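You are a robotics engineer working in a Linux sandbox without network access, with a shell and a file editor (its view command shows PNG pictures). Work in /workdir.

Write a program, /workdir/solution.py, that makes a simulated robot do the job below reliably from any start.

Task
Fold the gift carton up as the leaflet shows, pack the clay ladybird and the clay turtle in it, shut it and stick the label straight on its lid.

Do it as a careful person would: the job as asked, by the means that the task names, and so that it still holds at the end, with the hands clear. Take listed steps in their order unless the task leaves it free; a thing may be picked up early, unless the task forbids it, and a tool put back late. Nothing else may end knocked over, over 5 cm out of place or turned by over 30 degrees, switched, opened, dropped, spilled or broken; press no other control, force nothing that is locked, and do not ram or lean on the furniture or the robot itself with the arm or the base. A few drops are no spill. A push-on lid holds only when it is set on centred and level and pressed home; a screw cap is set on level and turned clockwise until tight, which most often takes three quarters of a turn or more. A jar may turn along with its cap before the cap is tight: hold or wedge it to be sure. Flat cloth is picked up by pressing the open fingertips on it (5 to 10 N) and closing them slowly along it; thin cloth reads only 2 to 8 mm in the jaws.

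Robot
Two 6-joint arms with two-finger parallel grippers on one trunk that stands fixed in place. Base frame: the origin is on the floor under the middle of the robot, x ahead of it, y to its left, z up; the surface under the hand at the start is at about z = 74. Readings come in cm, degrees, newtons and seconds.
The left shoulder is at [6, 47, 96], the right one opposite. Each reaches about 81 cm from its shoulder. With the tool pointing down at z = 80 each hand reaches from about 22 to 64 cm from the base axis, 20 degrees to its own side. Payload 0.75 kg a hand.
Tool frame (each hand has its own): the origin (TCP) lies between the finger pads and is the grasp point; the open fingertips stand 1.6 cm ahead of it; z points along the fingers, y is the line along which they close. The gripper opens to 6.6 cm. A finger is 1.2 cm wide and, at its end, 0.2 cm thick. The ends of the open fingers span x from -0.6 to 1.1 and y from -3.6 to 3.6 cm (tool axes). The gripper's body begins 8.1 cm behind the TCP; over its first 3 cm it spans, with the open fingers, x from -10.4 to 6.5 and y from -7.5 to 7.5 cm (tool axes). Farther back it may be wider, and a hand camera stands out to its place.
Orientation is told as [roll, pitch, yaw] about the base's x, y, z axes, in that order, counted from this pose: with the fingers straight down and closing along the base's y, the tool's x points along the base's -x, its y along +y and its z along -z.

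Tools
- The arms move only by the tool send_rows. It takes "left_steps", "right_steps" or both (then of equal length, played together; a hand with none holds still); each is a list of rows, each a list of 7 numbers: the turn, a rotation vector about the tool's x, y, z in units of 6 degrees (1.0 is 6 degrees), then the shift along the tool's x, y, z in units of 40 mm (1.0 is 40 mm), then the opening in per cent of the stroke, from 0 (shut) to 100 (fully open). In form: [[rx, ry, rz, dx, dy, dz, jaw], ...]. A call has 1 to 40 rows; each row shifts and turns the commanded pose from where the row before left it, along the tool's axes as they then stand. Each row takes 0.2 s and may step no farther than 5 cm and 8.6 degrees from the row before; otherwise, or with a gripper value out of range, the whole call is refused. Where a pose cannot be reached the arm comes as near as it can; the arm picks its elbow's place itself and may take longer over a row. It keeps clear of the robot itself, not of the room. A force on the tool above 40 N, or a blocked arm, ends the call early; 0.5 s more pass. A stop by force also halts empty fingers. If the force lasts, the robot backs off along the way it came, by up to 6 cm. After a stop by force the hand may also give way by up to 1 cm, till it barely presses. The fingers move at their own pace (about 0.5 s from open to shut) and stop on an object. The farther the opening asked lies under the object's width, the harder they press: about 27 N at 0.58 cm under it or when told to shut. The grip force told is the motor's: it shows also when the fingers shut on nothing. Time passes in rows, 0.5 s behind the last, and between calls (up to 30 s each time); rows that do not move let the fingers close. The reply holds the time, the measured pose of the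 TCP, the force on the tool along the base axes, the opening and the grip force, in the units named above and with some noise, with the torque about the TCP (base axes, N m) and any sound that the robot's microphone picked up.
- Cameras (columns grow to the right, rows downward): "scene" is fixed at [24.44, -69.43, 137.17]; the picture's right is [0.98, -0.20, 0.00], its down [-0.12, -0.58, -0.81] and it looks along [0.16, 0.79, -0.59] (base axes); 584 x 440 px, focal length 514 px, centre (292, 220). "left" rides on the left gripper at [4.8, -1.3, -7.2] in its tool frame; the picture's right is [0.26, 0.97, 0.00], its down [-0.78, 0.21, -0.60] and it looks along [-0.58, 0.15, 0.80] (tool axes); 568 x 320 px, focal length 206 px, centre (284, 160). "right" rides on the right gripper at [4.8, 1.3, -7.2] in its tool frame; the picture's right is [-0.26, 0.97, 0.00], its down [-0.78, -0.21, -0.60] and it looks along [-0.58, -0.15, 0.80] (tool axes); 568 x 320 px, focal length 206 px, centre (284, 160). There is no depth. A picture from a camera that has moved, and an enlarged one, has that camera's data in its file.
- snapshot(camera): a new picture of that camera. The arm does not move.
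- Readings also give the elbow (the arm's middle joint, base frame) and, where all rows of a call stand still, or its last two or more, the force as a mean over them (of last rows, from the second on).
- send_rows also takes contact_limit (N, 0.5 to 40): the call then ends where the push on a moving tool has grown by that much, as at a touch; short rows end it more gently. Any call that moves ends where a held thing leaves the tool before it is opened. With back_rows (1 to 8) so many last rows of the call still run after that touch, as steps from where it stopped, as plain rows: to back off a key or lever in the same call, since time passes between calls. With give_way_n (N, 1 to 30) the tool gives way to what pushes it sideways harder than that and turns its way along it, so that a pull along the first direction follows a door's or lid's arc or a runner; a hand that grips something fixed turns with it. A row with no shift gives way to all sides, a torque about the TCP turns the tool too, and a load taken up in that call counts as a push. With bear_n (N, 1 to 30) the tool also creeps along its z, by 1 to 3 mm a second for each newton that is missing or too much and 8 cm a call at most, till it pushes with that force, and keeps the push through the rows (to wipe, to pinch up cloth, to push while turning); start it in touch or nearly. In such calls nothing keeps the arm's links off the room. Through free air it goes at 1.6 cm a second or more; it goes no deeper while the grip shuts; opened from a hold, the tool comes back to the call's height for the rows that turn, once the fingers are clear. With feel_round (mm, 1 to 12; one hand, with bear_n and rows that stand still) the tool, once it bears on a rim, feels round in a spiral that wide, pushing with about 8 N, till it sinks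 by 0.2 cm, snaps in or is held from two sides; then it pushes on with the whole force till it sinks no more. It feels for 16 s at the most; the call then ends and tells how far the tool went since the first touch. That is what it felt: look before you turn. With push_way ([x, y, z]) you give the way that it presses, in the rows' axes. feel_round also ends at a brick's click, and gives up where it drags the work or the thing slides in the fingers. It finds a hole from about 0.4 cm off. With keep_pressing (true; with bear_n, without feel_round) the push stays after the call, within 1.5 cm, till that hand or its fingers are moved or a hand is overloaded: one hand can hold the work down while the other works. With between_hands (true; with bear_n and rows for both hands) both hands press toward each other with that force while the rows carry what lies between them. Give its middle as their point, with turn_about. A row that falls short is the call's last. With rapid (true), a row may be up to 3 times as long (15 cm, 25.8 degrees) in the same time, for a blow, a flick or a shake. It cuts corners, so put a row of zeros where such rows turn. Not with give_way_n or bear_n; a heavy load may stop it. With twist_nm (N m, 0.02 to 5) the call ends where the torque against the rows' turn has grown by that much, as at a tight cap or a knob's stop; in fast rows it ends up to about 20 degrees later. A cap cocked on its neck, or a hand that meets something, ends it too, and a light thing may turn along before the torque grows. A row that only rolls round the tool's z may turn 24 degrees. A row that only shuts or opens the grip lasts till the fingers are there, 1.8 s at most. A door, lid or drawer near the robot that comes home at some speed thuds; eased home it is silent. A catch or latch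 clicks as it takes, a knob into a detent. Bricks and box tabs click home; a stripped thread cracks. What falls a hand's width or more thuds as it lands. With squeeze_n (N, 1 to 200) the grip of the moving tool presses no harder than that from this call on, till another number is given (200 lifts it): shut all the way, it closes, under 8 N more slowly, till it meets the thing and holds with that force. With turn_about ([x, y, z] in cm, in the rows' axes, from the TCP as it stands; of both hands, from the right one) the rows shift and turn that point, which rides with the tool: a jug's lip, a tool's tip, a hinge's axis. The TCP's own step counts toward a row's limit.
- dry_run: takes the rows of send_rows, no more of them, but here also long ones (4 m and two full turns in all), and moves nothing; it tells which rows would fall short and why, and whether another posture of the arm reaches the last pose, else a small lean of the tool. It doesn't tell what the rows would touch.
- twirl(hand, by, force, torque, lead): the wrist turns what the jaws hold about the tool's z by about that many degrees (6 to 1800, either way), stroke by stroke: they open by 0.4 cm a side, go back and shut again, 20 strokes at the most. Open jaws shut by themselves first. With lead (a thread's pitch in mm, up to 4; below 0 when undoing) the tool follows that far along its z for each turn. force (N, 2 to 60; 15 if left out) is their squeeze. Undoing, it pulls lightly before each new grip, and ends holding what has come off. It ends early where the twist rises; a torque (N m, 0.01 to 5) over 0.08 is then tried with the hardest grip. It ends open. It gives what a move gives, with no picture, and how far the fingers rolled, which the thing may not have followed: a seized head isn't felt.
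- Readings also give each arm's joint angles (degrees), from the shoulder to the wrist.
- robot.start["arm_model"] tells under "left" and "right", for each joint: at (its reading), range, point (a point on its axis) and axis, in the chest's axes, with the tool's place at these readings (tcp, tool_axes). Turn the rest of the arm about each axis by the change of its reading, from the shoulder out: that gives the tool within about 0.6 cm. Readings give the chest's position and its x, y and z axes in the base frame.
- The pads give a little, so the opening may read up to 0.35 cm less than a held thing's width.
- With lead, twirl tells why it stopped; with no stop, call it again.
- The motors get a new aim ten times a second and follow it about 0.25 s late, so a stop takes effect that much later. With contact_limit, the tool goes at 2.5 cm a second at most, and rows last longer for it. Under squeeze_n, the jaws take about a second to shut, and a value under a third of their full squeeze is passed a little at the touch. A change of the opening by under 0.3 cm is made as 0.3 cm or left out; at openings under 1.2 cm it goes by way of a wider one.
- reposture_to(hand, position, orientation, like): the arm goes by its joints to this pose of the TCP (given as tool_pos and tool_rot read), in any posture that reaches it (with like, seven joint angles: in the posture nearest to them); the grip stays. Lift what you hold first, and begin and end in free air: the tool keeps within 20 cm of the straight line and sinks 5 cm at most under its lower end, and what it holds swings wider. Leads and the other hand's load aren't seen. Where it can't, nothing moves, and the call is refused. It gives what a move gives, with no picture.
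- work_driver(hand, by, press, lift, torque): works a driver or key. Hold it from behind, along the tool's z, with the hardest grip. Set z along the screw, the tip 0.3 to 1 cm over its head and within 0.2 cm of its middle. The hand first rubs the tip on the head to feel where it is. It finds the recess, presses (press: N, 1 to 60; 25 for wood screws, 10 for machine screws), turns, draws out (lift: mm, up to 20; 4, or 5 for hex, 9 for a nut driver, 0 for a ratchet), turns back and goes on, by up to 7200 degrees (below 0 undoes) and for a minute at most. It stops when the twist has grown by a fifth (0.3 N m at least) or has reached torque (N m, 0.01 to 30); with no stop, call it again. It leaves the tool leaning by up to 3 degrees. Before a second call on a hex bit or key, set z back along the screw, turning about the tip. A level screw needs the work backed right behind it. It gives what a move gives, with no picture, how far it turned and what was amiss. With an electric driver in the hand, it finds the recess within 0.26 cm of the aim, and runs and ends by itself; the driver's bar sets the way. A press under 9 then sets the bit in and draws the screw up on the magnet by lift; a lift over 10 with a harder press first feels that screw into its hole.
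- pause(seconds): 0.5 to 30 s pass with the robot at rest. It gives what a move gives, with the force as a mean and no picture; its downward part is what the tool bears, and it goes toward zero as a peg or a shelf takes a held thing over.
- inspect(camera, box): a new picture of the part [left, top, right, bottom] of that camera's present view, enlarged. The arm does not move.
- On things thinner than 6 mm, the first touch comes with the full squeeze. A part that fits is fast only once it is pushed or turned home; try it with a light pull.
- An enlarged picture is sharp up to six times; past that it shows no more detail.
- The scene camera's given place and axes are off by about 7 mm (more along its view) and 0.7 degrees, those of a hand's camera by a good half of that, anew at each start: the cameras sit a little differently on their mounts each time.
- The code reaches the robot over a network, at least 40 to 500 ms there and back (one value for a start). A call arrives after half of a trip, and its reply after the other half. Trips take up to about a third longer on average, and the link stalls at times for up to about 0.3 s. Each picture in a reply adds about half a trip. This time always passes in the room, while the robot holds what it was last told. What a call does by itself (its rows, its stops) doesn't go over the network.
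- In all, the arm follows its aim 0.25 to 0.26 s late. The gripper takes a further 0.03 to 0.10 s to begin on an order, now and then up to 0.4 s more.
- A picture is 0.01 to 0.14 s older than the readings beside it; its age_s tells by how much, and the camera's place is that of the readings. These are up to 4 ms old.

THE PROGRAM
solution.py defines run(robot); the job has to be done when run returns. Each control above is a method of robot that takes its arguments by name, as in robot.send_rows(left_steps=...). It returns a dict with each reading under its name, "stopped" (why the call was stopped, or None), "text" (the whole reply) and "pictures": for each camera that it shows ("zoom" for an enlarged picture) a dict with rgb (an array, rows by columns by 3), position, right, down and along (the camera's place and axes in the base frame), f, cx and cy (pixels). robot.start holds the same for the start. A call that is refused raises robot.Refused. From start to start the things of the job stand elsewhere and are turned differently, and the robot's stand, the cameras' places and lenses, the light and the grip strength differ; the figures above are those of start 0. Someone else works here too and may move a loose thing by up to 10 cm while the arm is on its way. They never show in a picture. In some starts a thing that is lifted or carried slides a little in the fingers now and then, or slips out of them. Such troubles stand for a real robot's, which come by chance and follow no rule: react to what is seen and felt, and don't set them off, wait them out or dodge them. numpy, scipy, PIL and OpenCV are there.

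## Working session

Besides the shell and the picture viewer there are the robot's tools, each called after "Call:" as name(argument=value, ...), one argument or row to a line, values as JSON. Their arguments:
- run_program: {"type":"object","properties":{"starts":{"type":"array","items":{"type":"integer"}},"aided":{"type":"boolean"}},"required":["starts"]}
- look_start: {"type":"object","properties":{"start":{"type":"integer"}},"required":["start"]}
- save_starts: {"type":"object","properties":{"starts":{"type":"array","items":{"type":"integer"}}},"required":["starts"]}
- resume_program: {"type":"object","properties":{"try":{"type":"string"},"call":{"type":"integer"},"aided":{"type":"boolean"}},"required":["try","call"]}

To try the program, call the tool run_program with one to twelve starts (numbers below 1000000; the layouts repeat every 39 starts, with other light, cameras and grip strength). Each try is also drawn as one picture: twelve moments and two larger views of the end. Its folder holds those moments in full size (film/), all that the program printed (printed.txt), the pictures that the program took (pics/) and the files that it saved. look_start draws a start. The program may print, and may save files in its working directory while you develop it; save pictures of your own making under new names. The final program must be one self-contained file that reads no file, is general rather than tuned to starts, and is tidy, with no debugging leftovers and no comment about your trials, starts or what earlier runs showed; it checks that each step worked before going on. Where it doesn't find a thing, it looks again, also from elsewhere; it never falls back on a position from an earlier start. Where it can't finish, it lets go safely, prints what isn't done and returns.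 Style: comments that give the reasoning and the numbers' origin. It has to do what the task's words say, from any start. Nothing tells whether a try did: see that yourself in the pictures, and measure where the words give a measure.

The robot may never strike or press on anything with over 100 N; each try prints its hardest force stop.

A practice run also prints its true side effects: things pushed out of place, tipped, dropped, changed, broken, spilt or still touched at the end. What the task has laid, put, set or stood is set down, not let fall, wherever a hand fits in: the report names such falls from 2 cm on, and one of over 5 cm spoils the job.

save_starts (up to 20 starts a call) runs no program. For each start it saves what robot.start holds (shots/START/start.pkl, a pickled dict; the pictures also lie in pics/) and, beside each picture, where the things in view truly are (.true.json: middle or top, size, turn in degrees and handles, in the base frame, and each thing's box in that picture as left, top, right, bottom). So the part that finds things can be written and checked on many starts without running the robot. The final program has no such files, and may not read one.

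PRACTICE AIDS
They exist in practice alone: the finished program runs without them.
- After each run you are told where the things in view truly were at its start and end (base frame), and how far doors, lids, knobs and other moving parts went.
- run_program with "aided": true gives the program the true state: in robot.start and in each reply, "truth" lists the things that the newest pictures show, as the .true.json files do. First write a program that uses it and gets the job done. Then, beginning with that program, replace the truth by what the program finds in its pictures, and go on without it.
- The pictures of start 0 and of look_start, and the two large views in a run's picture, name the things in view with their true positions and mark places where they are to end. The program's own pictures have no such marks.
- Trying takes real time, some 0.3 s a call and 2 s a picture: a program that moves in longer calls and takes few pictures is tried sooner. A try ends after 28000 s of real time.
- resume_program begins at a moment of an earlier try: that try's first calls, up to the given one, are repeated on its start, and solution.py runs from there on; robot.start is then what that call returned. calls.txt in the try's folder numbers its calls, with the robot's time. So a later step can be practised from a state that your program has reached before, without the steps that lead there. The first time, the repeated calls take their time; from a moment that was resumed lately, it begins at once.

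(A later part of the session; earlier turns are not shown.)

```bash
cd /workdir/src; cat lid.py dbg.py build.sh ed.py env.py; cat ../dev/ev.sh ../dev/last.sh
```

```text
# ---------------------------------------------------------------------------------------------
# Step 6: the lid's tuck flap and wings
# ---------------------------------------------------------------------------------------------

def anchor_grip(carton, hand, gap=0.0, out=0.0, push=0.0):
    """On a double wall, leaning far towards the robot to leave the lid to the other hand."""
    back = vec(-sin(44), 0, cos(44))
    return carton.frame.pose(vec(0.6, 7.97 * SIDE[hand], 4.1) + out * back, tool(back, (-1, 0, 0)), gap, -push * UP)


def anchor(bench, hand):
    grip = partial(anchor_grip, bench.survey(["lid"]), hand)
    bench.hands.swing({hand: grip(STROKE, 6).shifted(vec(0, 7 * SIDE[hand], 2))})
    bench.glance(hand)
    bench.take_hold(hand, grip, 0.5)
    bench.hands.move({hand: grip(push=12)})


def weigh_anchor(bench, hand):
    grip = partial(anchor_grip, bench.carton, hand)
    bench.hands.move({hand: [grip(), grip(2.5), grip(2.5, 5), grip(2.5, 6).shifted(vec(0, 9 * SIDE[hand], 2))]})


def bend_tuck(bench):
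    """Only half way: the flap's spring against the front wall is all that will keep the lid shut."""
    hands, carton = bench.hands, bench.carton

    def held(angle, gap=0.0, out=0.0):
        bent = carton.folded({"tuck": angle})
        up = bent.place("tuck")[0][:, 0]
        back = cos(10) * vec(0, 1, 0) + sin(10) * up
        return carton.frame.pose(bent.spot("tuck", 24.3, 4.8) + out * back, tool(back, up), gap)

    hands.swing({"left": held(0, 6, 9)})
    hands.move({"left": held(0, 6)})
    require(hands.jaws("left", 0) > ONE_CARD, "the jaws missed the tuck flap")
    hands.move({"left": [held(angle) for angle in (20, 40, 60, 80, 95, 106)]}, speed=5)
    hands.move({"left": [held(90), held(70), held(52), held(52, 3), held(52, 3, 10)]}, speed=6)
    bench.fold({"tuck": 52})


def bend_wing(bench, hand):
    """The lid's hinge is no stiffer than the wing's crease: so first in a grip, then swept and pinched like an ear."""
    hands, carton = bench.hands, bench.carton
    s, wing = SIDE[hand], hand + " wing"

    def held(angle, gap=0.0, out=0.0):
        # Flat while the hand passes the forearm's line, steeper where it comes over the other hand.
        R = aim(-s * (90 - angle), np.interp(angle, (55, 92), (68, 52)))
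        return carton.frame.pose(carton.folded({wing: angle}).spot(wing, 16.2, s * 10.4) - out * R[:, 2], R, gap)

    def at(angle, gap=0.0, off=-0.2, out=0.0):
        point = carton.folded({wing: angle}).spot(wing, 15.8, s * 10.5, off) + vec(0, s * out, 0)
        return finger(carton.frame, point, aim(-90 * s, 60), gap, (-1, 0, 0))

    def pinch(gap, y):
        return finger(carton.frame, carton.spot("lid", 15.8, s * y, -0.15), aim(-90 * s, 60), gap, (1, 0, 0))

    hands.swing({hand: held(0, 5, 6)}, cocked=[hand])
    if carton.angles[wing] < 25:
        hands.move({hand: held(0, 5)})
        require(hands.jaws(hand, 0) > ONE_CARD, f"the jaws missed the {wing}")
        hands.move({hand: [held(angle) for angle in (20, 40, 60, 75, 92)]}, speed=5)
        hands.move({hand: [held(70), held(48), held(48, 2.5), held(48, 2.5, 4.5)]})
        bench.fold({wing: 48})
    hands.move({hand: [at(20, out=4), at(20), at(55, 1, 0), at(70, 3), at(90, 5.5), at(110, 5.5), at(130, 5)]}, speed=5)
    hands.move({hand: [pinch(2.8, 4.6), pinch(0.9, 4.2)]}, speed=3, hold=2)
    hands.call("pause", seconds=3)
    hands.move({hand: [at(130, 5), at(100, 5.5, -0.4), at(95, 5.5, -0.4, 8)]}, speed=6)
    bench.fold({wing: 98})


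def bend_flaps(bench, hand):
    other, wing = OTHER[hand], hand + " wing"
    anchor(bench, other)
    if hand == "left" and bench.carton.angles["tuck"] < 25:
        bend_tuck(bench)
    if bench.carton.angles[wing] < 70:
        bend_wing(bench, hand)
    if hand == "right":
        # The last chance to move the box by a wall, to where the lid is shut and the label goes on.
        there = Carton(label_place(bench), bench.carton.angles)
        bench.hands.move({"right": bench.hands.goal("right").shifted(vec(0, -4, 6))})
        bench.hands.move({"left": [anchor_grip(bench.carton, "left"), anchor_grip(there, "left")]}, speed=4)
        bench.carton = there
    weigh_anchor(bench, other)
    angles = bench.survey(["lid", "tuck", wing]).angles
    require(angles["tuck"] >= 25 and angles[wing] >= 70, "a flap of the lid is not bent")
    bench.fold({wing: 98})


# ---------------------------------------------------------------------------------------------
# Step 7: shutting the lid
# ---------------------------------------------------------------------------------------------

def shut_lid(bench):
    """The open jaws straddle the fold between lid and tuck flap and take it down, which steers the flap's edge in
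    behind the front wall. It gets past that wall from 106 degrees on, and the soft arm gives about 4."""
    hands, carton = bench.hands, bench.survey(["lid", "tuck"])
    frame = carton.frame

    def on_tuck(lid, tuck, off=0.0, gap=4.0):
        point = carton.folded({"lid": lid, "tuck": tuck}).spot("tuck", 23.5, 0, -0.15 - off)
        return finger(frame, point, rot_y(25) @ aim(-90, 35), gap, (-1, 0, 0))

    def straddle(lid, tuck, down_tuck, down_lid):
        bent = carton.folded({"lid": lid, "tuck": tuck})
        front, rear = bent.spot("tuck", 20.3 + down_tuck, 0, -0.15), bent.spot("lid", 20.3 - down_lid, 0, -0.15)
        span = rear - front
        R = rot_y(-atan2(span[2], span[0])) @ aim(-90, np.interp(lid, (0, 60), (35, 18)))
        return frame.pose((front + rear) / 2, R, np.linalg.norm(span), -4 * UP)

    def on_lid(lid, push=0.0, off=0.0):
        point = carton.folded({"lid": lid, "tuck": 180 - lid}).spot("lid", 15.5, 0, -0.2 - off)
        return finger(frame, point, rot_y(np.interp(lid, (72, 90), (-12, 0))) @ aim(-90, 15), STROKE, (1, 0, 0), -push * UP)

    hands.swing({"left": on_tuck(0, 52, 4).shifted(vec(0, 12, 0))})
    hands.settle({"left": on_tuck(0, 52, 4)})
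    hands.move({"left": [on_tuck(0, 52), on_tuck(5, 70), on_tuck(15, 82, gap=5.2)]}, speed=3)
    for way in ([(25, 94, 3.2, 4.8)], [(33, 102, 3.2, 5.3), (42, 110, 3.2, 5.6)], [(50, 119, 3.2, 5.8)],
                [(62, 119, 3.1, 5.8)], [(71, 112, 2.9, 5.5), (77, 105, 2.2, 5.5)]):
        hands.move({"left": [straddle(*numbers) for numbers in way]}, speed=3)
    hands.move({"left": on_lid(78)}, speed=4)
    hands.move({"left": [on_lid(90), on_lid(90, 16)]}, speed=3, hold=3)
    hands.move({"left": [on_lid(90), on_lid(90, off=8)]}, speed=4)
    bench.fold({"lid": 91, "tuck": 89})
    require(bench.survey(["lid"]).angles["lid"] > 84, "the lid did not stay shut")
    bench.fold({"lid": 91.5})


# ---------------------------------------------------------------------------------------------
# Step 8: the label
# ---------------------------------------------------------------------------------------------

FEEDER_TOP = 7.5
LID_TOP = 6.0
LABEL_ON_LID = vec(0, -2.0, LID_TOP)  # as the leaflet's view from above has it: upright, 2 cm right of the middle
PINCH_BEHIND = 2.4  # the label is pinched this far behind its middle, where it overhangs the feeder


def label_place(bench):
    """Far enough out, and turned to the right arm, for the hand that brings the label to clear the stand."""
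    return Frame(39, np.clip(bench.place.y, 5, 12.5), 10)


def label_tool(pitch):
    """Jaws above and below a label that slopes down so much; the hand comes from 55 degrees to the right."""
    return rot_y(pitch) @ tool((-cos(55), -sin(55), 0), (-sin(55), cos(55), 0))


def seek_label(bench):
    """The label's place on its feeder, from close above."""
    top = Frame(42, -25, 0, lift=FEEDER_TOP)

    def found_in(camera):
        found = find_label(camera, top, (22, 32))
        return None if found is None else Frame(*top.point((*found[:2], 0))[:2], found[2], lift=FEEDER_TOP)

    for x, y in ((43, -27), (43, -40), (43, -15), (52, -30), (33, -30)):
        clue = found_in(bench.view_of("right", vec(x, y, BOARD + FEEDER_TOP), 28))
        label = clue and found_in(bench.view_of("right", clue.origin, 19))
        if label:
            return label
    raise Failed("the label was not found on its feeder")


def peel_label(bench):
    hands, label = bench.hands, seek_label(bench)

    def pinch(pitch, x=-PINCH_BEHIND, z=0.0, gap=0.0):
        return label.pose((x, 0, z), label_tool(pitch), gap)

    hands.swing({"right": pinch(30, -6, 6, 3)}, cocked=["right"])
    hands.settle({"right": pinch(24, -5, 0.3, 3)})
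    hands.move({"right": [pinch(20, z=0.2, gap=3), pinch(20, gap=1)]}, speed=3)
    hands.jaws("right", 0)
    # Up in an arc round the far end, which peels the glue instead of shearing it.
    arm = LABEL[0, 0] + PINCH_BEHIND
    hands.move({"right": [pinch(max(angle, 20), LABEL[0, 0] - arm * cos(angle), arm * sin(angle)) for angle in (10, 25, 40)]
                + [pinch(35, -1, 7)]}, speed=2.5)


def stick_label(bench):
    hands = bench.hands
    frame = bench.survey().frame
    if np.any(abs(frame.numbers - label_place(bench).numbers)[:3] > (2.5, 4, 9)):
        frame = drag(bench, LID_TOP, label_place(bench)).frame

    def view():
        return frame.pose((3, 0, 19), aim(-100, 15), STROKE)

    def dab(x, y=0.0, up=0.0, push=0.0):
        return frame.pose(LABEL_ON_LID + (x, y, up), aim(-100, 30), 0, -push * UP)

    peel_label(bench)
    hands.swing({"left": view()})
    bench.glance("left")
    slip = np.zeros(3)  # the label's (x, y, yaw) in the jaws, from where it was pinched

    def bring(pitch, x, up, gap=0.0, out=0.0):
        pinched = rot_z(-slip[2]) @ vec(-PINCH_BEHIND - slip[0], -slip[1], 0) + vec(PINCH_BEHIND - out, 0, 0)
        R = rot_y(pitch) @ rot_z(-slip[2]) @ label_tool(0)
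        return finger(frame, LABEL_ON_LID + (x, 0, up) + rot_y(pitch) @ pinched, R, gap, -UP)

    hands.settle({"right": [bring(30, -1.7, 7).shifted(vec(0, -10, 0)), bring(28, -1.7, 4.3)]})
    # The free label droops by 5 degrees.
    plane = Frame(frame.x, frame.y, frame.yaw, 28 + 5)
    plane.origin = hands.pose("right").p + plane.R @ vec(PINCH_BEHIND, 0, 0)
    seen = find_label(hands.look("left"), plane, (8, 8))
    require(seen is not None, "the label is not in the jaws")
    slip[:] = np.where(abs(seen) > (0.3, 0.3, 1.5), seen, 0)
    # Far end first; the left fingertip holds that while the lower finger slides off the glue.
    hands.move({"right": [bring(28, -1.7, 4.3), bring(26, -1.7, 2.5), bring(26, -2.1, 1.2)]}, speed=2)
    hands.move({"left": [dab(2.7, up=2.5), dab(2.7, up=0.2), dab(2.7, push=5)]}, speed=5)
    hands.move({"right": [bring(26, -2.1, 1.2, 1.2), bring(26, -2.1, 1.2, 1.2, 2.5)]}, speed=2)
    hands.move({"right": bring(30, -2.1, 4, 3, 3).shifted(vec(0, -5, 0))})
    for x, y in ((2.5, 0), (0, 0), (-2.5, 0), (-2.9, 1.6), (-2.9, -1.6), (0, -1.6), (0, 1.6), (2.9, 1.6), (2.9, -1.6)):
        hands.move({"left": [hands.goal("left").shifted(1.2 * UP), dab(x, y, 1.2), dab(x, y, 0.1), dab(x, y, push=9)]}, speed=4, hold=3)
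    hands.move({"left": [hands.goal("left").shifted(2 * UP), view()]}, hold=2)
    bench.done.add("label")


def check_label(bench):
    bench.back_off()
    carton = bench.survey(["lid"])
    frame = carton.frame
    bench.hands.swing({"left": frame.pose((1, 0, 19), aim(-100, 15), STROKE)})
    lid = Frame(frame.x, frame.y, frame.yaw, -2.5)
    lid.origin = frame.point(LABEL_ON_LID)
    seen = find_label(bench.hands.look("left"), lid, (10, 10))
    if carton.angles["lid"] < 84 or seen is None or np.any(abs(seen) > (1, 2, 5)):
        raise Failed("the label is not straight on a shut lid")


# ---------------------------------------------------------------------------------------------
# The job
# ---------------------------------------------------------------------------------------------

def take_stock(bench):
    frame = calibrate(bench.hands)
    bench.carton = Carton(frame)
    # 34.5 cm out, the hands fit between carton and stand; within these y both arms reach across it.
    bench.place = Frame(34.5, np.clip(frame.y + 1.5, 0, 13.5), 0)
    bench.survey()
    for name in ANIMALS:
        seek_animal(bench, name)


STEPS = [
    ("find the things", take_stock),
    ("move the ladybird out of the way", clear_the_way, "ladybird"),
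    ("move the turtle out of the way", clear_the_way, "turtle"),
    ("fold up the front and back wall", fold_walls),
    ("fold in the left ears", fold_ears, "left"),
    ("fold in the right ears", fold_ears, "right"),
    ("fold the side walls", fold_sides),
    ("pack the ladybird", pack, "ladybird"),
    ("pack the turtle", pack, "turtle"),
    ("bend the tuck flap and the left wing", bend_flaps, "left"),
    ("bend the right wing", bend_flaps, "right"),
    ("shut the lid", shut_lid),
    ("stick the label on", stick_label),
    ("see that the label is straight", check_label)]


def run(robot):
    bench = Bench(robot)
    for index, (_, step, *arguments) in enumerate(STEPS):
        try:
            bench.attempt(step, *arguments)
        except Failed as failure:
            bench.back_off()
            print(f"Stopped: {failure}. Not done: {', '.join(text for text, *_ in STEPS[index:])}.")
            return
    print("Done.")

import pickle, os, time, copy, sys
NAMES={'front':'front wall','back':'back wall','lid':'lid','tuck':'tuck flap'}
for _s in HANDS: NAMES.update({_s+' front ear':_s+' front ear',_s+' back ear':_s+' back ear',_s+' wing':_s+' lid wing',_s+' outer':_s+' outer wall',_s+' rim':_s+' wall top',_s+' inner':_s+' inner wall'})
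def _ab(k): return ''.join(w[0] for w in k.split()) if ' ' in k else k
def _f(v,k=1): return ' '.join('%.*f'%(k,x) for x in v)
def plain(o):
    if type(o).__name__ in('Arm','Pose','Frame','Carton','Camera','Hands','Bench'):
        return {'__c':type(o).__name__,**{k:plain(v) for k,v in o.__dict__.items() if k not in('robot','reply','sight')}}
    if isinstance(o,dict): return {k:plain(v) for k,v in o.items()}
    if isinstance(o,(list,tuple)): return type(o)(plain(v) for v in o)
    if isinstance(o,np.ndarray) and o.ndim==3 and o.size>1e4: return cv2.imencode('.png',np.clip(o+.5,0,255).astype(np.uint8))[1].tobytes()
    return o
def rich(o):
    if isinstance(o,dict) and '__c' in o:
        c=globals()[o['__c']]; x=c.__new__(c); x.__dict__.update({k:rich(v) for k,v in o.items() if k!='__c'}); return x
    if isinstance(o,dict): return {k:rich(v) for k,v in o.items()}
    if isinstance(o,(list,tuple)): return type(o)(rich(v) for v in o)
    if isinstance(o,bytes): return cv2.imdecode(np.frombuffer(o,np.uint8),1).astype(np.float32)
    return o
def true_place(now):
    c=now.get('gift carton')
    ys=[atan2(v['axis'][1],v['axis'][0]) for k,v in now.items() if k in('front wall','back wall','left outer wall','right outer wall') and 'axis' in v]
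    if c: return vec(*c['centre'],(c['yaw']+135)%90-45 if 'yaw' in c else np.mean([(y+45)%90-45 for y in ys]),c.get('tilt',0))
class Dbg:
    def __init__(s): s.n=0; s.truth={}; s.now={}; s.f=None; s.last={}; s.resume=None; s.stop=None; s.bench=None
    def log(s,*a):
        if s.f is None: s.f=open('log.txt','w')
        print(s.n,*[_f(np.ravel(x),2) if isinstance(x,(np.ndarray,float,np.floating)) else x for x in a],file=s.f,flush=True)
    def where(s):
        f=sys._getframe(1); out=[]
        while f and len(out)<1:
            n=f.f_code.co_name
            if n[0] not in'_<' and n not in('play','move','swing','turn_joints','jaws','settle','call','look','where','state','require','take_hold'): out.append('%s+%d'%(n,f.f_lineno-f.f_code.co_firstlineno))
            f=f.f_back
        return '<'.join(out)
    def note(s,kind,r):
        s.now={t['name'].replace('gift carton ',''):t for t in r.get('truth',[])}; s.truth.update(s.now)
        if kind not in('snapshot','inspect','start'):
            e=[l for l in r['text'].split('\n') if not l.startswith(('left_','right_','clock','chest','left joints','right joints','stops so far'))]
            if e: s.log('!!',' / '.join(e)[:230])
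        if kind!='start':
            for c in r.get('pictures',{}).values(): cv2.imwrite('my/%03d.jpg'%s.n,c['rgb'][:,:,::-1])
    def state(s,H,hs):
        F=s.bench.carton.frame if s.bench and s.bench.carton else Frame(0,0,0)
        A={_ab(k):t['now'] for k,t in sorted(s.now.items()) if 'now' in t}
        ch={k:v for k,v in A.items() if abs(v-s.last.get(k,0))>1.5}; s.last.update(ch)
        t=' '.join('%s=%.0f'%kv for kv in ch.items()); c=true_place(s.now)
        if c is not None and np.any(abs(c-s.last.get('C',0))>(.15,.15,.15,1,1)): s.last['C']=c; t+=' C[%s]'%_f(c)
        s.log(s.where(),*['%s[%s|%s|g%.2f]'%(h[0],_f(F.local(H.pose(h).p)),_f(H.lag(h)),H.reply[h+'_finger_gap']) for h in hs],t)
    def save(s,kind,**d): pickle.dump(plain(dict(d,truth=s.now,alltruth=s.truth,n=s.n,where=s.where())),open('my/%s_%03d.pkl'%(kind,s.n),'wb'))
DBG=Dbg()
def hook():
    os.makedirs('my',exist_ok=True)
    def wrap(c,name):
        def deco(f):
            o=getattr(c,name) if not isinstance(c,dict) else c[name]
            def _w(*a,**k): return f(o,*a,**k)
            c.__setitem__(name,_w) if isinstance(c,dict) else setattr(c,name,_w)
        return deco
    G=globals()
    @wrap(Hands,'call')
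    def _(o,H,control,**kw):
        DBG.n+=1
        try: r=o(H,control,**kw)
        except H.robot.Refused as e: DBG.log('!! REFUSED',control,str(e)[:200]); raise
        DBG.note(control,r); return r
    @wrap(Hands,'play')
    def _(o,H,ways,*a,**k):
        try: o(H,ways,*a,**k)
        finally: DBG.state(H,list(ways))
    @wrap(Hands,'jaws')
    def _(o,H,h,*a,**k):
        r=o(H,h,*a,**k); DBG.state(H,[h]); return r
    def _up(s,*a): Exception.__init__(s,*a); DBG.log('##',type(s).__name__,DBG.where(),str(a[0])[:200])
    Upset.__init__=Failed.__init__=_up
    @wrap(Sight,'carton')
    def _(o,S,guess,loose=(),*a,**k):
        t=time.process_time(); K=o(S,guess,loose,*a,**k); c=true_place(DBG.now)
        DBG.log('>> fit %.1fs'%(time.process_time()-t),_f(K.frame.numbers[:3]),'moved',_f((K.frame.numbers-guess.frame.numbers)[:3]),'' if c is None else 'err '+_f(K.frame.numbers[:3]-c[[0,1,3]],2),'mis %.3f'%S.misfit(K),
                *['%s %.0f/%.0f'%(_ab(n),K.angles[n],DBG.truth.get(NAMES[n],{}).get('now',-99)) for n in loose])
        DBG.save('fit',cameras=S.cameras,guess=guess,loose=list(loose),found=K); return K
    @wrap(G,'find_animal')
    def _(o,c,name,*a):
        r=o(c,name,*a); t=DBG.truth.get('clay '+name)
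        DBG.log('>>',name,r[0] and _f(r[0].numbers[:3]),r[1],t and 'true '+_f([*t['centre'],t.get('yaw',0)])); DBG.save('animal',camera=c,name=name); return r
    @wrap(G,'find_label')
    def _(o,c,plane,reach):
        r=o(c,plane,reach); t=DBG.truth.get('label'); DBG.log('>> label',r,t and 'true '+_f([*plane.local(vec(*t['centre'])),t.get('yaw',0)+90-plane.yaw],2)); DBG.save('label',camera=c,plane=plane,reach=reach); return r
    @wrap(Bench,'attempt')
    def _(o,B,step,*a):
        DBG.bench=B; name=' '.join((step.__name__,)+a); DBG.log('== STEP',name,'t=%.0f'%B.hands.reply['clock'],time.strftime('%T')); DBG.save('state',bench=B,step=name)
        if name==DBG.stop: raise Failed('debug stop')
        return o(B,step,*a)
    if DBG.resume:
        d=rich(pickle.load(open('/workdir/runs/%s/my/state_%03d.pkl'%DBG.resume,'rb'))); DBG.n=d['n']; DBG.truth=d['alltruth']
        STEPS[:]=STEPS[[' '.join((s[1].__name__,)+s[2:]) for s in STEPS].index(d['step']):]
        def _init(B,robot):
            B.__dict__.update(d['bench'].__dict__); B.hands.robot=robot; B.hands.reply=robot.start; B.sight=None,None
        Bench.__init__=_init
_run=run
def run(robot):
    hook(); DBG.note('start',robot.start); _run(robot); DBG.log('== END t=%.0f'%DBG.bench.hands.reply['clock'],time.strftime('%T'))
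#!/bin/bash
# build.sh [python line]  e.g. build.sh "DBG.resume=('053_start3',120); DBG.stop='fold_sides'"
cd /workdir/src; (cat core.py see.py $(cat parts.txt) dbg.py; echo "$1") > ../solution.py; python3 -m py_compile ../solution.py
def sub(f,*pairs):
    f='/workdir/src/'+f; s=open(f).read()
    for a,b in zip(pairs[::2],pairs[1::2]):
        if isinstance(a,tuple):
            assert s.count(a[0])==1,(f,a[0],s.count(a[0])); i=s.index(a[0]); j=s.index(a[1],i) if a[1] else len(s); s=s[:i]+b+s[j:]
        else:
            assert s.count(a)==1,(f,a,s.count(a)); s=s.replace(a,b)
    open(f,'w').write(s)
import sys,os
for f in ['core.py','see.py']+(open('/workdir/src/parts.txt').read().split() if os.path.exists('/workdir/src/parts.txt') else [])+['dbg.py']: exec(compile(open('/workdir/src/'+f).read(),f,'exec'))
np.set_printoptions(precision=2,suppress=True,linewidth=200)
#!/bin/bash
# ev.sh run : troubles of all starts of a run
cd /workdir; date +%T; for R in runs/${1}*; do echo "$R $(grep '== ' $R/log.txt | tail -2 | tr '\n' ' ')"; grep -E "##|!!" $R/log.txt | grep -v "heard: click$" | cut -c1-${W:-150} | head -${2:-12}; done
#!/bin/bash
# last.sh [run] : events of a run
cd /workdir; R=$(ls -d runs/${1}* | tail -1); echo $R $(date +%T); grep -E "==|##|!!|>>" $R/log.txt | cut -c1-${W:-170} | tail -${2:-70}; tail -5 $R/printed.txt | cut -c1-300
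```

```bash
cd /workdir; grep -n "overfold" runs/055_start25/log.txt | cut -c1-200; echo; grep -n "overfold" runs/055_start9/log.txt | cut -c1-200; echo; sed -n '/overfold_walls/,$p' runs/055_start25/log.txt | grep -v overfold | cut -c1-190 | head -70
```

```text
41:58 overfold_walls+9 l[5.0 25.5 24.8|0.0 -0.0 -0.2|g6.55] 
42:59 overfold_walls+14 r[16.1 -3.2 13.8|-0.1 0.0 -0.2|g0.17] bw=29 C[38.3 0.1 86.7 -18.0 3.0]
43:61 overfold_walls+19 r[14.1 -2.3 13.8|-0.0 -0.0 -0.2|g0.17]  C[36.4 1.1 86.7 -18.0 3.0]
44:62 overfold_walls+20 l[19.0 28.9 34.7|0.0 -0.1 0.3|g6.55] 
45:64 overfold_walls+20 l[0.5 22.1 14.6|0.0 -0.1 -0.2|g6.55] 
46:65 overfold_walls+21 l[2.7 14.6 14.2|-0.0 0.1 0.1|g6.55] 
47:66 overfold_walls+22 l[2.8 14.6 14.1|0.1 0.0 -0.0|g0.17] bw=36 C[36.4 1.1 87.6 -18.0 10.0]

62:79 overfold_walls+9 l[6.6 21.4 25.0|0.0 0.1 0.0|g6.60] 
63:80 overfold_walls+14 r[16.7 -7.8 13.6|-0.3 -0.0 -0.4|g0.18] bw=28 C[38.6 7.3 86.6 -19.0 3.0]
64:82 overfold_walls+19 r[14.8 -7.1 13.7|-0.2 -0.0 -0.4|g0.18]  C[36.7 7.9 86.6 -19.0 2.0]
65:83 overfold_walls+20 l[20.9 18.3 33.7|-0.0 -0.0 0.1|g6.60] 
66:85 overfold_walls+20 l[2.0 18.3 14.8|0.0 0.1 -0.0|g6.60] 
67:86 overfold_walls+21 l[3.9 10.5 14.0|-0.1 0.0 -0.2|g6.60] 
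68:87 overfold_walls+22 l[4.2 10.4 13.9|0.1 -0.0 -0.3|g0.18] bw=35 C[36.9 7.9 87.5 -19.0 9.0]

67 both_to+6 l[8.2 11.8 14.3|-1.0 -0.3 0.2|g0.22] r[17.4 -2.3 14.6|1.9 -1.7 -0.2|g0.20] bw=51 fw=134 low=-4 rbe=4 C[38.8 -0.3 87.0 -8.0 11.0]
70 both_to+6 l[10.3 11.7 18.8|-1.2 -0.3 -0.2|g0.20] r[14.0 -0.8 12.1|1.6 -0.9 0.7|g0.25] bw=140 fw=72 llw=-2 low=-2 rbe=-6 row=-2 C[40.1 0.5 87.0 -6.0 52.0]
72 both_to+6 l[-0.7 12.2 4.5|-0.3 0.2 -0.2|g0.20] r[10.2 -0.7 4.7|1.2 -0.7 0.3|g0.20] bw=82 fw=79 rbe=-2 row=3 C[33.0 0.8 76.0 -1.0 7.0]
73 let_go+6 l[-7.0 14.9 18.8|-0.0 0.3 0.0|g2.69] bw=78 C[32.5 1.5 75.4 -2.0 4.0]
74 let_go+6 r[5.9 -13.5 18.5|-0.0 0.1 0.1|g2.69] low=0 C[32.5 1.5 74.7 -2.0 0.0]
75 survey+4 l[13.1 18.4 43.4|-0.2 0.2 0.3|g6.58] r[13.3 -18.5 42.8|0.1 0.1 -0.1|g6.58] 
78 survey+4 l[0.1 18.5 22.1|0.1 0.1 0.4|g6.58] r[0.1 -18.2 21.8|0.1 0.2 0.1|g6.58] 
80 >> fit 0.2s 33.3 1.7 -1.8 moved -1.2 1.7 -1.8 err 0.81 0.22 0.25 mis 0.014 front 83/80 back 78/78 lid 0/-1
80 == STEP fold_ears left t=204 17:56:49
80 >> fit 0.1s 33.3 1.7 -1.8 moved -0.0 0.0 0.0 err 0.81 0.22 0.25 mis 0.014 front 83/80 back 78/78
81 press_floor+7 r[-0.5 -0.1 10.1|-0.0 0.1 0.1|g0.00] 
82 press_floor+8 r[0.1 1.3 0.4|0.1 -0.2 0.0|g0.00] row=1
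83 survey+4 l[-0.6 18.5 21.6|-0.1 0.1 -0.1|g6.58] 
84 >> fit 0.1s 33.7 1.6 -0.4 moved 0.4 -0.1 1.3 err 1.21 0.11 1.58 mis 0.025 front 80/80 back 80/78
85 fold_ear+13 l[15.3 23.1 34.7|-0.1 0.1 -0.2|g0.00] 
87 fold_ear+13 l[-7.6 13.6 9.6|-0.0 -0.1 0.1|g0.00] 
88 fold_ear+14 l[-7.6 12.6 4.6|-0.0 0.0 -0.1|g0.00] 
89 fold_ear+15 l[-4.9 8.5 2.9|0.1 0.3 -0.1|g5.46] lfe=89
90 fold_ear+16 l[-5.0 5.8 2.4|-0.0 0.2 0.0|g0.87] fw=90 lfe=167
92 fold_ear+18 l[-5.3 11.5 8.2|-0.1 0.1 -0.1|g5.57] fw=78 lfe=97
93 fold_ear+13 l[7.5 13.6 9.6|-0.0 -0.0 0.1|g0.00] 
94 fold_ear+14 l[7.7 12.6 4.7|0.1 0.1 -0.0|g0.00] 
95 fold_ear+15 l[5.3 8.6 2.8|0.3 0.4 -0.2|g5.54] bw=87 lbe=84
96 !! stopped in row 11 (left hand): the held thing left the tool; the commanded pose is now the measured one
99 fold_ear+16 l[4.8 5.7 2.2|-0.2 0.1 -0.2|g0.87] bw=80 lbe=172 llw=2 C[32.5 1.3 74.7 -2.0 0.0]
101 fold_ear+18 l[5.1 11.6 8.2|-0.1 0.1 -0.1|g5.52] bw=75 lbe=103
102 let_go+6 l[5.2 19.5 22.6|0.1 0.0 0.0|g6.61] 
103 let_go+6 r[-0.8 -7.0 14.2|0.1 -0.0 -0.1|g2.49]  C[32.5 1.0 74.7 -2.0 0.0]
104 survey+4 l[13.3 16.1 42.5|0.1 -0.0 0.3|g6.61] 
106 survey+4 l[0.1 18.3 21.6|0.2 -0.1 -0.1|g6.61] r[0.2 -18.3 21.6|0.0 0.1 -0.1|g6.61] 
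108 >> fit 0.2s 33.4 1.2 -1.7 moved -0.3 -0.4 -1.3 err 0.87 0.17 0.28 mis 0.012 front 81/78 back 77/75 lfe 98/97 lbe 99/102
108 == STEP fold_ears right t=277 17:58:54
108 >> fit 0.1s 33.4 1.2 -1.7 moved -0.0 0.0 0.0 err 0.87 0.17 0.28 mis 0.012 front 81/78 back 77/75
109 press_floor+7 l[-0.4 0.1 10.2|0.1 -0.1 0.2|g0.00] 
110 press_floor+8 l[-0.2 -1.3 0.3|-0.2 0.2 -0.1|g0.00] 
111 survey+4 r[0.6 -18.5 21.6|0.1 -0.1 -0.1|g6.61] 
112 >> fit 0.1s 33.8 1.4 -3.4 moved 0.4 0.2 -1.7 err 1.31 0.38 -1.42 mis 0.029 front 78/78 back 78/75
113 fold_ear+13 r[17.1 -25.4 35.0|-0.1 0.1 0.0|g0.00] 
115 fold_ear+13 r[-7.5 -13.7 9.6|0.1 -0.0 0.2|g0.00] 
116 !! right hand out of reach, approached as far as the arm can: row 3 (row 3: the arm would meet the robot's body; short by 0.9 cm and 0.0 degrees)
118 ## Upset fold_ear+14 out of reach
118 fold_ear+14 r[-7.8 -13.2 6.7|-0.0 0.1 0.0|g0.00] 
119 let_go+6 l[-1.3 7.0 14.2|-0.0 0.1 -0.1|g2.49]  C[32.5 1.4 74.7 -2.0 0.0]
120 let_go+6 r[-9.8 -21.8 20.3|0.1 0.2 -0.0|g2.49] 
121 survey+4 r[15.3 -19.3 42.7|0.0 0.1 -0.2|g6.61] 
123 survey+4 l[-1.1 18.4 21.8|-0.0 0.0 0.1|g6.61] r[1.0 -18.3 21.7|-0.0 0.1 0.0|g6.61] 
125 >> fit 0.1s 33.2 1.5 -1.9 moved -0.6 0.2 1.6 err 0.70 0.14 0.13 mis 0.013 front 83/78 back 76/75
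126 press_floor+7 l[-0.5 0.2 10.0|0.0 -0.0 -0.0|g0.00] 
127 press_floor+8 l[-0.1 -1.3 0.3|-0.1 0.2 -0.1|g0.00] 
128 survey+4 r[0.7 -18.3 21.6|0.1 0.1 -0.1|g6.61] 
129 >> fit 0.1s 33.4 1.9 -2.3 moved 0.2 0.4 -0.4 err 0.98 0.42 -0.27 mis 0.031 front 81/78 back 76/75
130 fold_ear+13 r[17.2 -26.4 35.0|0.0 -0.0 0.0|g0.00] 
132 fold_ear+13 r[-7.1 -13.9 9.5|0.4 -0.3 -0.0|g0.00] 
133 !! right hand out of reach, approached as far as the arm can: row 3 (row 3: the arm would meet the robot's body; short by 0.8 cm and 0.0 degrees)
135 ## Upset fold_ear+14 out of reach
135 fold_ear+14 r[-7.8 -13.0 6.6|-0.0 0.1 0.0|g0.00] 
136 let_go+6 l[-0.9 6.8 14.2|-0.1 0.1 -0.2|g2.49]  C[32.4 2.0 74.7 -2.0 0.0]
137 let_go+6 r[-10.2 -21.7 20.4|-0.1 0.2 0.3|g2.49] 
138 survey+4 r[15.1 -19.9 42.7|-0.3 0.3 -0.3|g6.61] 
140 survey+4 l[-0.7 18.4 21.8|0.0 0.1 0.1|g6.61] r[0.3 -18.0 21.7|-0.4 0.4 -0.0|g6.61] 
142 >> fit 0.1s 33.3 2.2 -1.9 moved -0.1 0.3 0.4 err 0.86 0.23 0.10 mis 0.012 front 82/78 back 76/75
143 press_floor+7 l[-0.7 0.2 9.7|-0.2 0.0 -0.3|g0.00] 
144 press_floor+8 l[0.2 -1.2 0.3|0.2 0.3 -0.1|g0.00] 
145 survey+4 r[0.7 -18.5 21.7|0.0 -0.1 0.0|g6.61] 
146 >> fit 0.1s 33.3 2.4 -2.1 moved 0.0 0.1 -0.2 err 0.89 0.36 -0.15 mis 0.021 front 82/78 back 76/75
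147 fold_ear+13 r[17.3 -26.8 35.0|0.1 0.0 0.0|g0.00] 
149 fold_ear+13 r[-7.6 -13.6 9.5|-0.1 0.0 -0.1|g0.00] 
150 !! right hand out of reach, approached as far as the arm can: row 3 (row 3: the arm would meet the robot's body; short by 0.5 cm and 0.0 degrees)
152 ## Upset fold_ear+14 out of reach
152 fold_ear+14 r[-7.7 -13.0 6.4|-0.0 0.0 -0.0|g0.00] 
```

```bash
cd /workdir; cat src/dry.py | head -95; cat src/d.sh
```

```text
# offline run of the whole job with perfect arms: reach + clearance. usage: dry.py starts...
import sys; sys.path.insert(0,'/workdir/src')
import env,geo,traceback
from geo import *
LAY=pickle.load(open('/workdir/dev/lay.pkl','rb')); ST={}; QS={}; OUT={}
def hull(V): return ConvexHull(V).equations
PARTS={}
def hparts(h,gap):
    k=(h,round(gap*2))
    if k not in PARTS: PARTS[k]={n:(cloud(V-TIP,.8),hull(V-TIP)) for n,V in parts(h,k[1]/2).items()}
    return PARTS[k]
FORE=cloud(box((-2.5,2.5),(-3,3),(0,30)),1.5),hull(box((-2.5,2.5),(-3,3),(0,30)))
def dist(e,P): return (P@e[:,:3].T+e[:,3]).max(1).min()
def chk(qs,gaps,free):
    B=ST['B']; out={}; W={}
    for h in HANDS:
        a=B.hands.arms[h]; q=qs[h]; p=a.pose_at(q,gaps[h]); W[h]={n:(c@p.R.T+p.p,e,p.R,p.p) for n,(c,e) in hparts(h,gaps[h]).items()}
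        up=rot_z(q[0])@rot_y(q[1]); fo=up@rot_y(q[2]); el=a.shoulder+up@UPPER_ARM; W[h]['fore']=(FORE[0]@fo.T+el,FORE[1],fo,el)
    R=dict(ST['room'])
    for n,F in B.animals.items():
        if n not in B.done and n!=ST.get('held'): V=F.point(box((-2.7,2.7),(-2,2),(0,1.8))); R[n]=(cloud(V,1.5),hull(V))
    K=B.carton
    if K is not ST.get('K'): ST['K']=K; ST['pc']=np.concatenate([K.frame.point(PC[n][::2]@K.place(n)[0].T+K.place(n)[1]) for n in PANELS])
    for h in ST['moving']:
        for n,(c,e,Rm,p) in W[h].items():
            if n[:2] not in('f+','f-') or free: out[h[0]+'.'+n+'/board']=c[:,2].min()-BOARD
            for m,(mc,me) in R.items():
                d=dist(me,c)
                if d<8: out[h[0]+'.'+n+'/'+m]=min(d,dist(e,(mc-p)@Rm))-(2.3 if m=='stand' else 0)
            if free: out[h[0]+'.'+n+'/carton']=dist(e,(ST['pc']-p)@Rm)
    for n,(c,e,Rm,p) in W['left'].items():
        for m,(c2,e2,R2,p2) in W['right'].items():
            if np.linalg.norm(c.mean(0)-c2.mean(0))<26: out['l.%s/r.%s'%(n,m)]=min(dist(e,(c2-p)@Rm),dist(e2,(c-p2)@R2))-.5
    return out
def play(H,ways,hold=0,**o):
    st=traceback.extract_stack(); free=st[-2].name=='turn_joints'
    w=next(f for f in st[::-1] if f.filename not in('core.py',__file__) and f.name not in('take_hold',)); tag='%s:%d'%(w.name,w.lineno)
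    if w.name in('survey','view_of','back_off'): w=next(f for f in st[::-1] if f.filename not in('core.py','bench.py',__file__)); tag+='<%s:%d'%(w.name,w.lineno)
    n=max(map(len,ways.values())); ST['moving']=list(ways); ST['t']+=.2*(n+hold)+.8; last=None
    def rec(k,v): d=OUT.setdefault(tag,{}).setdefault(k,{}); d[ST['s']]=min(v,d.get(ST['s'],99))
    for i in range(n):
        for h,way in ways.items():
            a=H.arms[h]; q,g,push=way[min(i,len(way)-1)]
            if abs(q-a.joints).max()>40: rec(h[0]+' JUMP',-abs(q-a.joints).max())
            a.joints,a.gap,a.push=q,g,push
            if not free: QS.setdefault((w.name,h[0]),[]).append(q)
            for k,m in (('q1',70-q[1]),('q2lo',q[2]-25),('q2hi',174-q[2]),('q3',165-abs(q[3])),('q4lo',q[4]+102),('q4hi',123-q[4]),('q4=0',abs(q[4])-8),('q5',182-abs(q[5]))):
                if m<0: rec(h[0]+' '+k,m)
        qs={h:H.arms[h].joints for h in HANDS}; Q=np.r_[qs['left'],qs['right']]
        if i==n-1 or last is None or abs(Q-last).max()>5:
            last=Q
            for k,v in chk(qs,{h:H.arms[h].gap for h in HANDS},free).items():
                if v<.7: rec(k,v)
def reposture(H,h,q): pass
def jaws(H,h,g,**k): H.arms[h].gap=g; ST['t']+=1.5; return 3.7 if k.get('squeeze')==5 else .9
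Hands.play=play; Hands.reposture=reposture; Hands.jaws=jaws; Arm.learn=lambda *a:None; Hands.pose=Hands.goal
Sight.placed=lambda S,k,*a:k
for m in ('look','call'): setattr(Hands,m,lambda *a,**k:None)
Sight.__init__=lambda *a:None; Bench.match=lambda B,*a,**k:B.carton; Bench.glance=lambda *a:None
_sv=Bench.survey
def survey(B,*a,**k): B.sight=None,None; return _sv(B,*a,**k)
Bench.survey=survey
env.require=lambda *a:None
def find_animal(c,name):
    t=LAY[ST['s']]['clay '+name]
    return ST['B'].animals.get(name) or Frame(*t['centre'][:2],t.get('yaw',0)),True
env.find_animal=find_animal
_pu=env.pick_up
def pick_up(B,name): ST['held']=name; return _pu(B,name)
env.pick_up=pick_up
env.find_label=lambda c,plane,reach:(np.r_[plane.local(vec(ST['C'][0]+10.5,ST['C'][1]-32,82.1))[:2],0] if reach[0]>20 else np.zeros(3))
env.calibrate=lambda H:Frame(*ST['C'],0)
_pr=env.press_rim
def press_rim(B,h): _pr(B,h); B.hands.clicks+=1
env.press_rim=press_rim
class Robot:
    class Refused(Exception): pass
for s in map(int,sys.argv[1:]):
    r=Robot(); r.start=pickle.load(open('/workdir/shots/%d/start.pkl'%s,'rb')); B=Bench(r); C=LAY[s]['gift carton']['centre'][:2]
    rm=room(C); rm['leaflet']=box((C[0]+31,C[0]+40),(C[1]-16,C[1]+16),(74,95))
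    ST.update(B=B,s=s,C=C,t=0,room={m:(cloud(V,1.5),hull(V)) for m,V in rm.items()})
    QS.clear()
    for _,step,*a in env.STEPS: ST['held']=None; step(B,*a)
    for k,Q in QS.items():
        if re.search(os.environ.get('Q','^$'),k[0]): print(s,*k,' '.join('%d..%d'%v for v in zip(np.min(Q,0)[1:],np.max(Q,0)[1:])))
for tag,d in OUT.items():
  if re.search(os.environ.get('T','.'),tag):
    print(tag,'; '.join('%s %.1f@%d'%(k,min(v.values()),min(v,key=v.get))+('x%d'%len(v) if len(v)>1 else '') for k,v in d.items())[:300])
print('t',ST['t'])
python3 dry.py "$@" 2>&1 | grep -v "^[a-z_]*:[0-9]* \([lr].[a-z0-9]*/stand -\?0[^;]*;* *\)*$"
```

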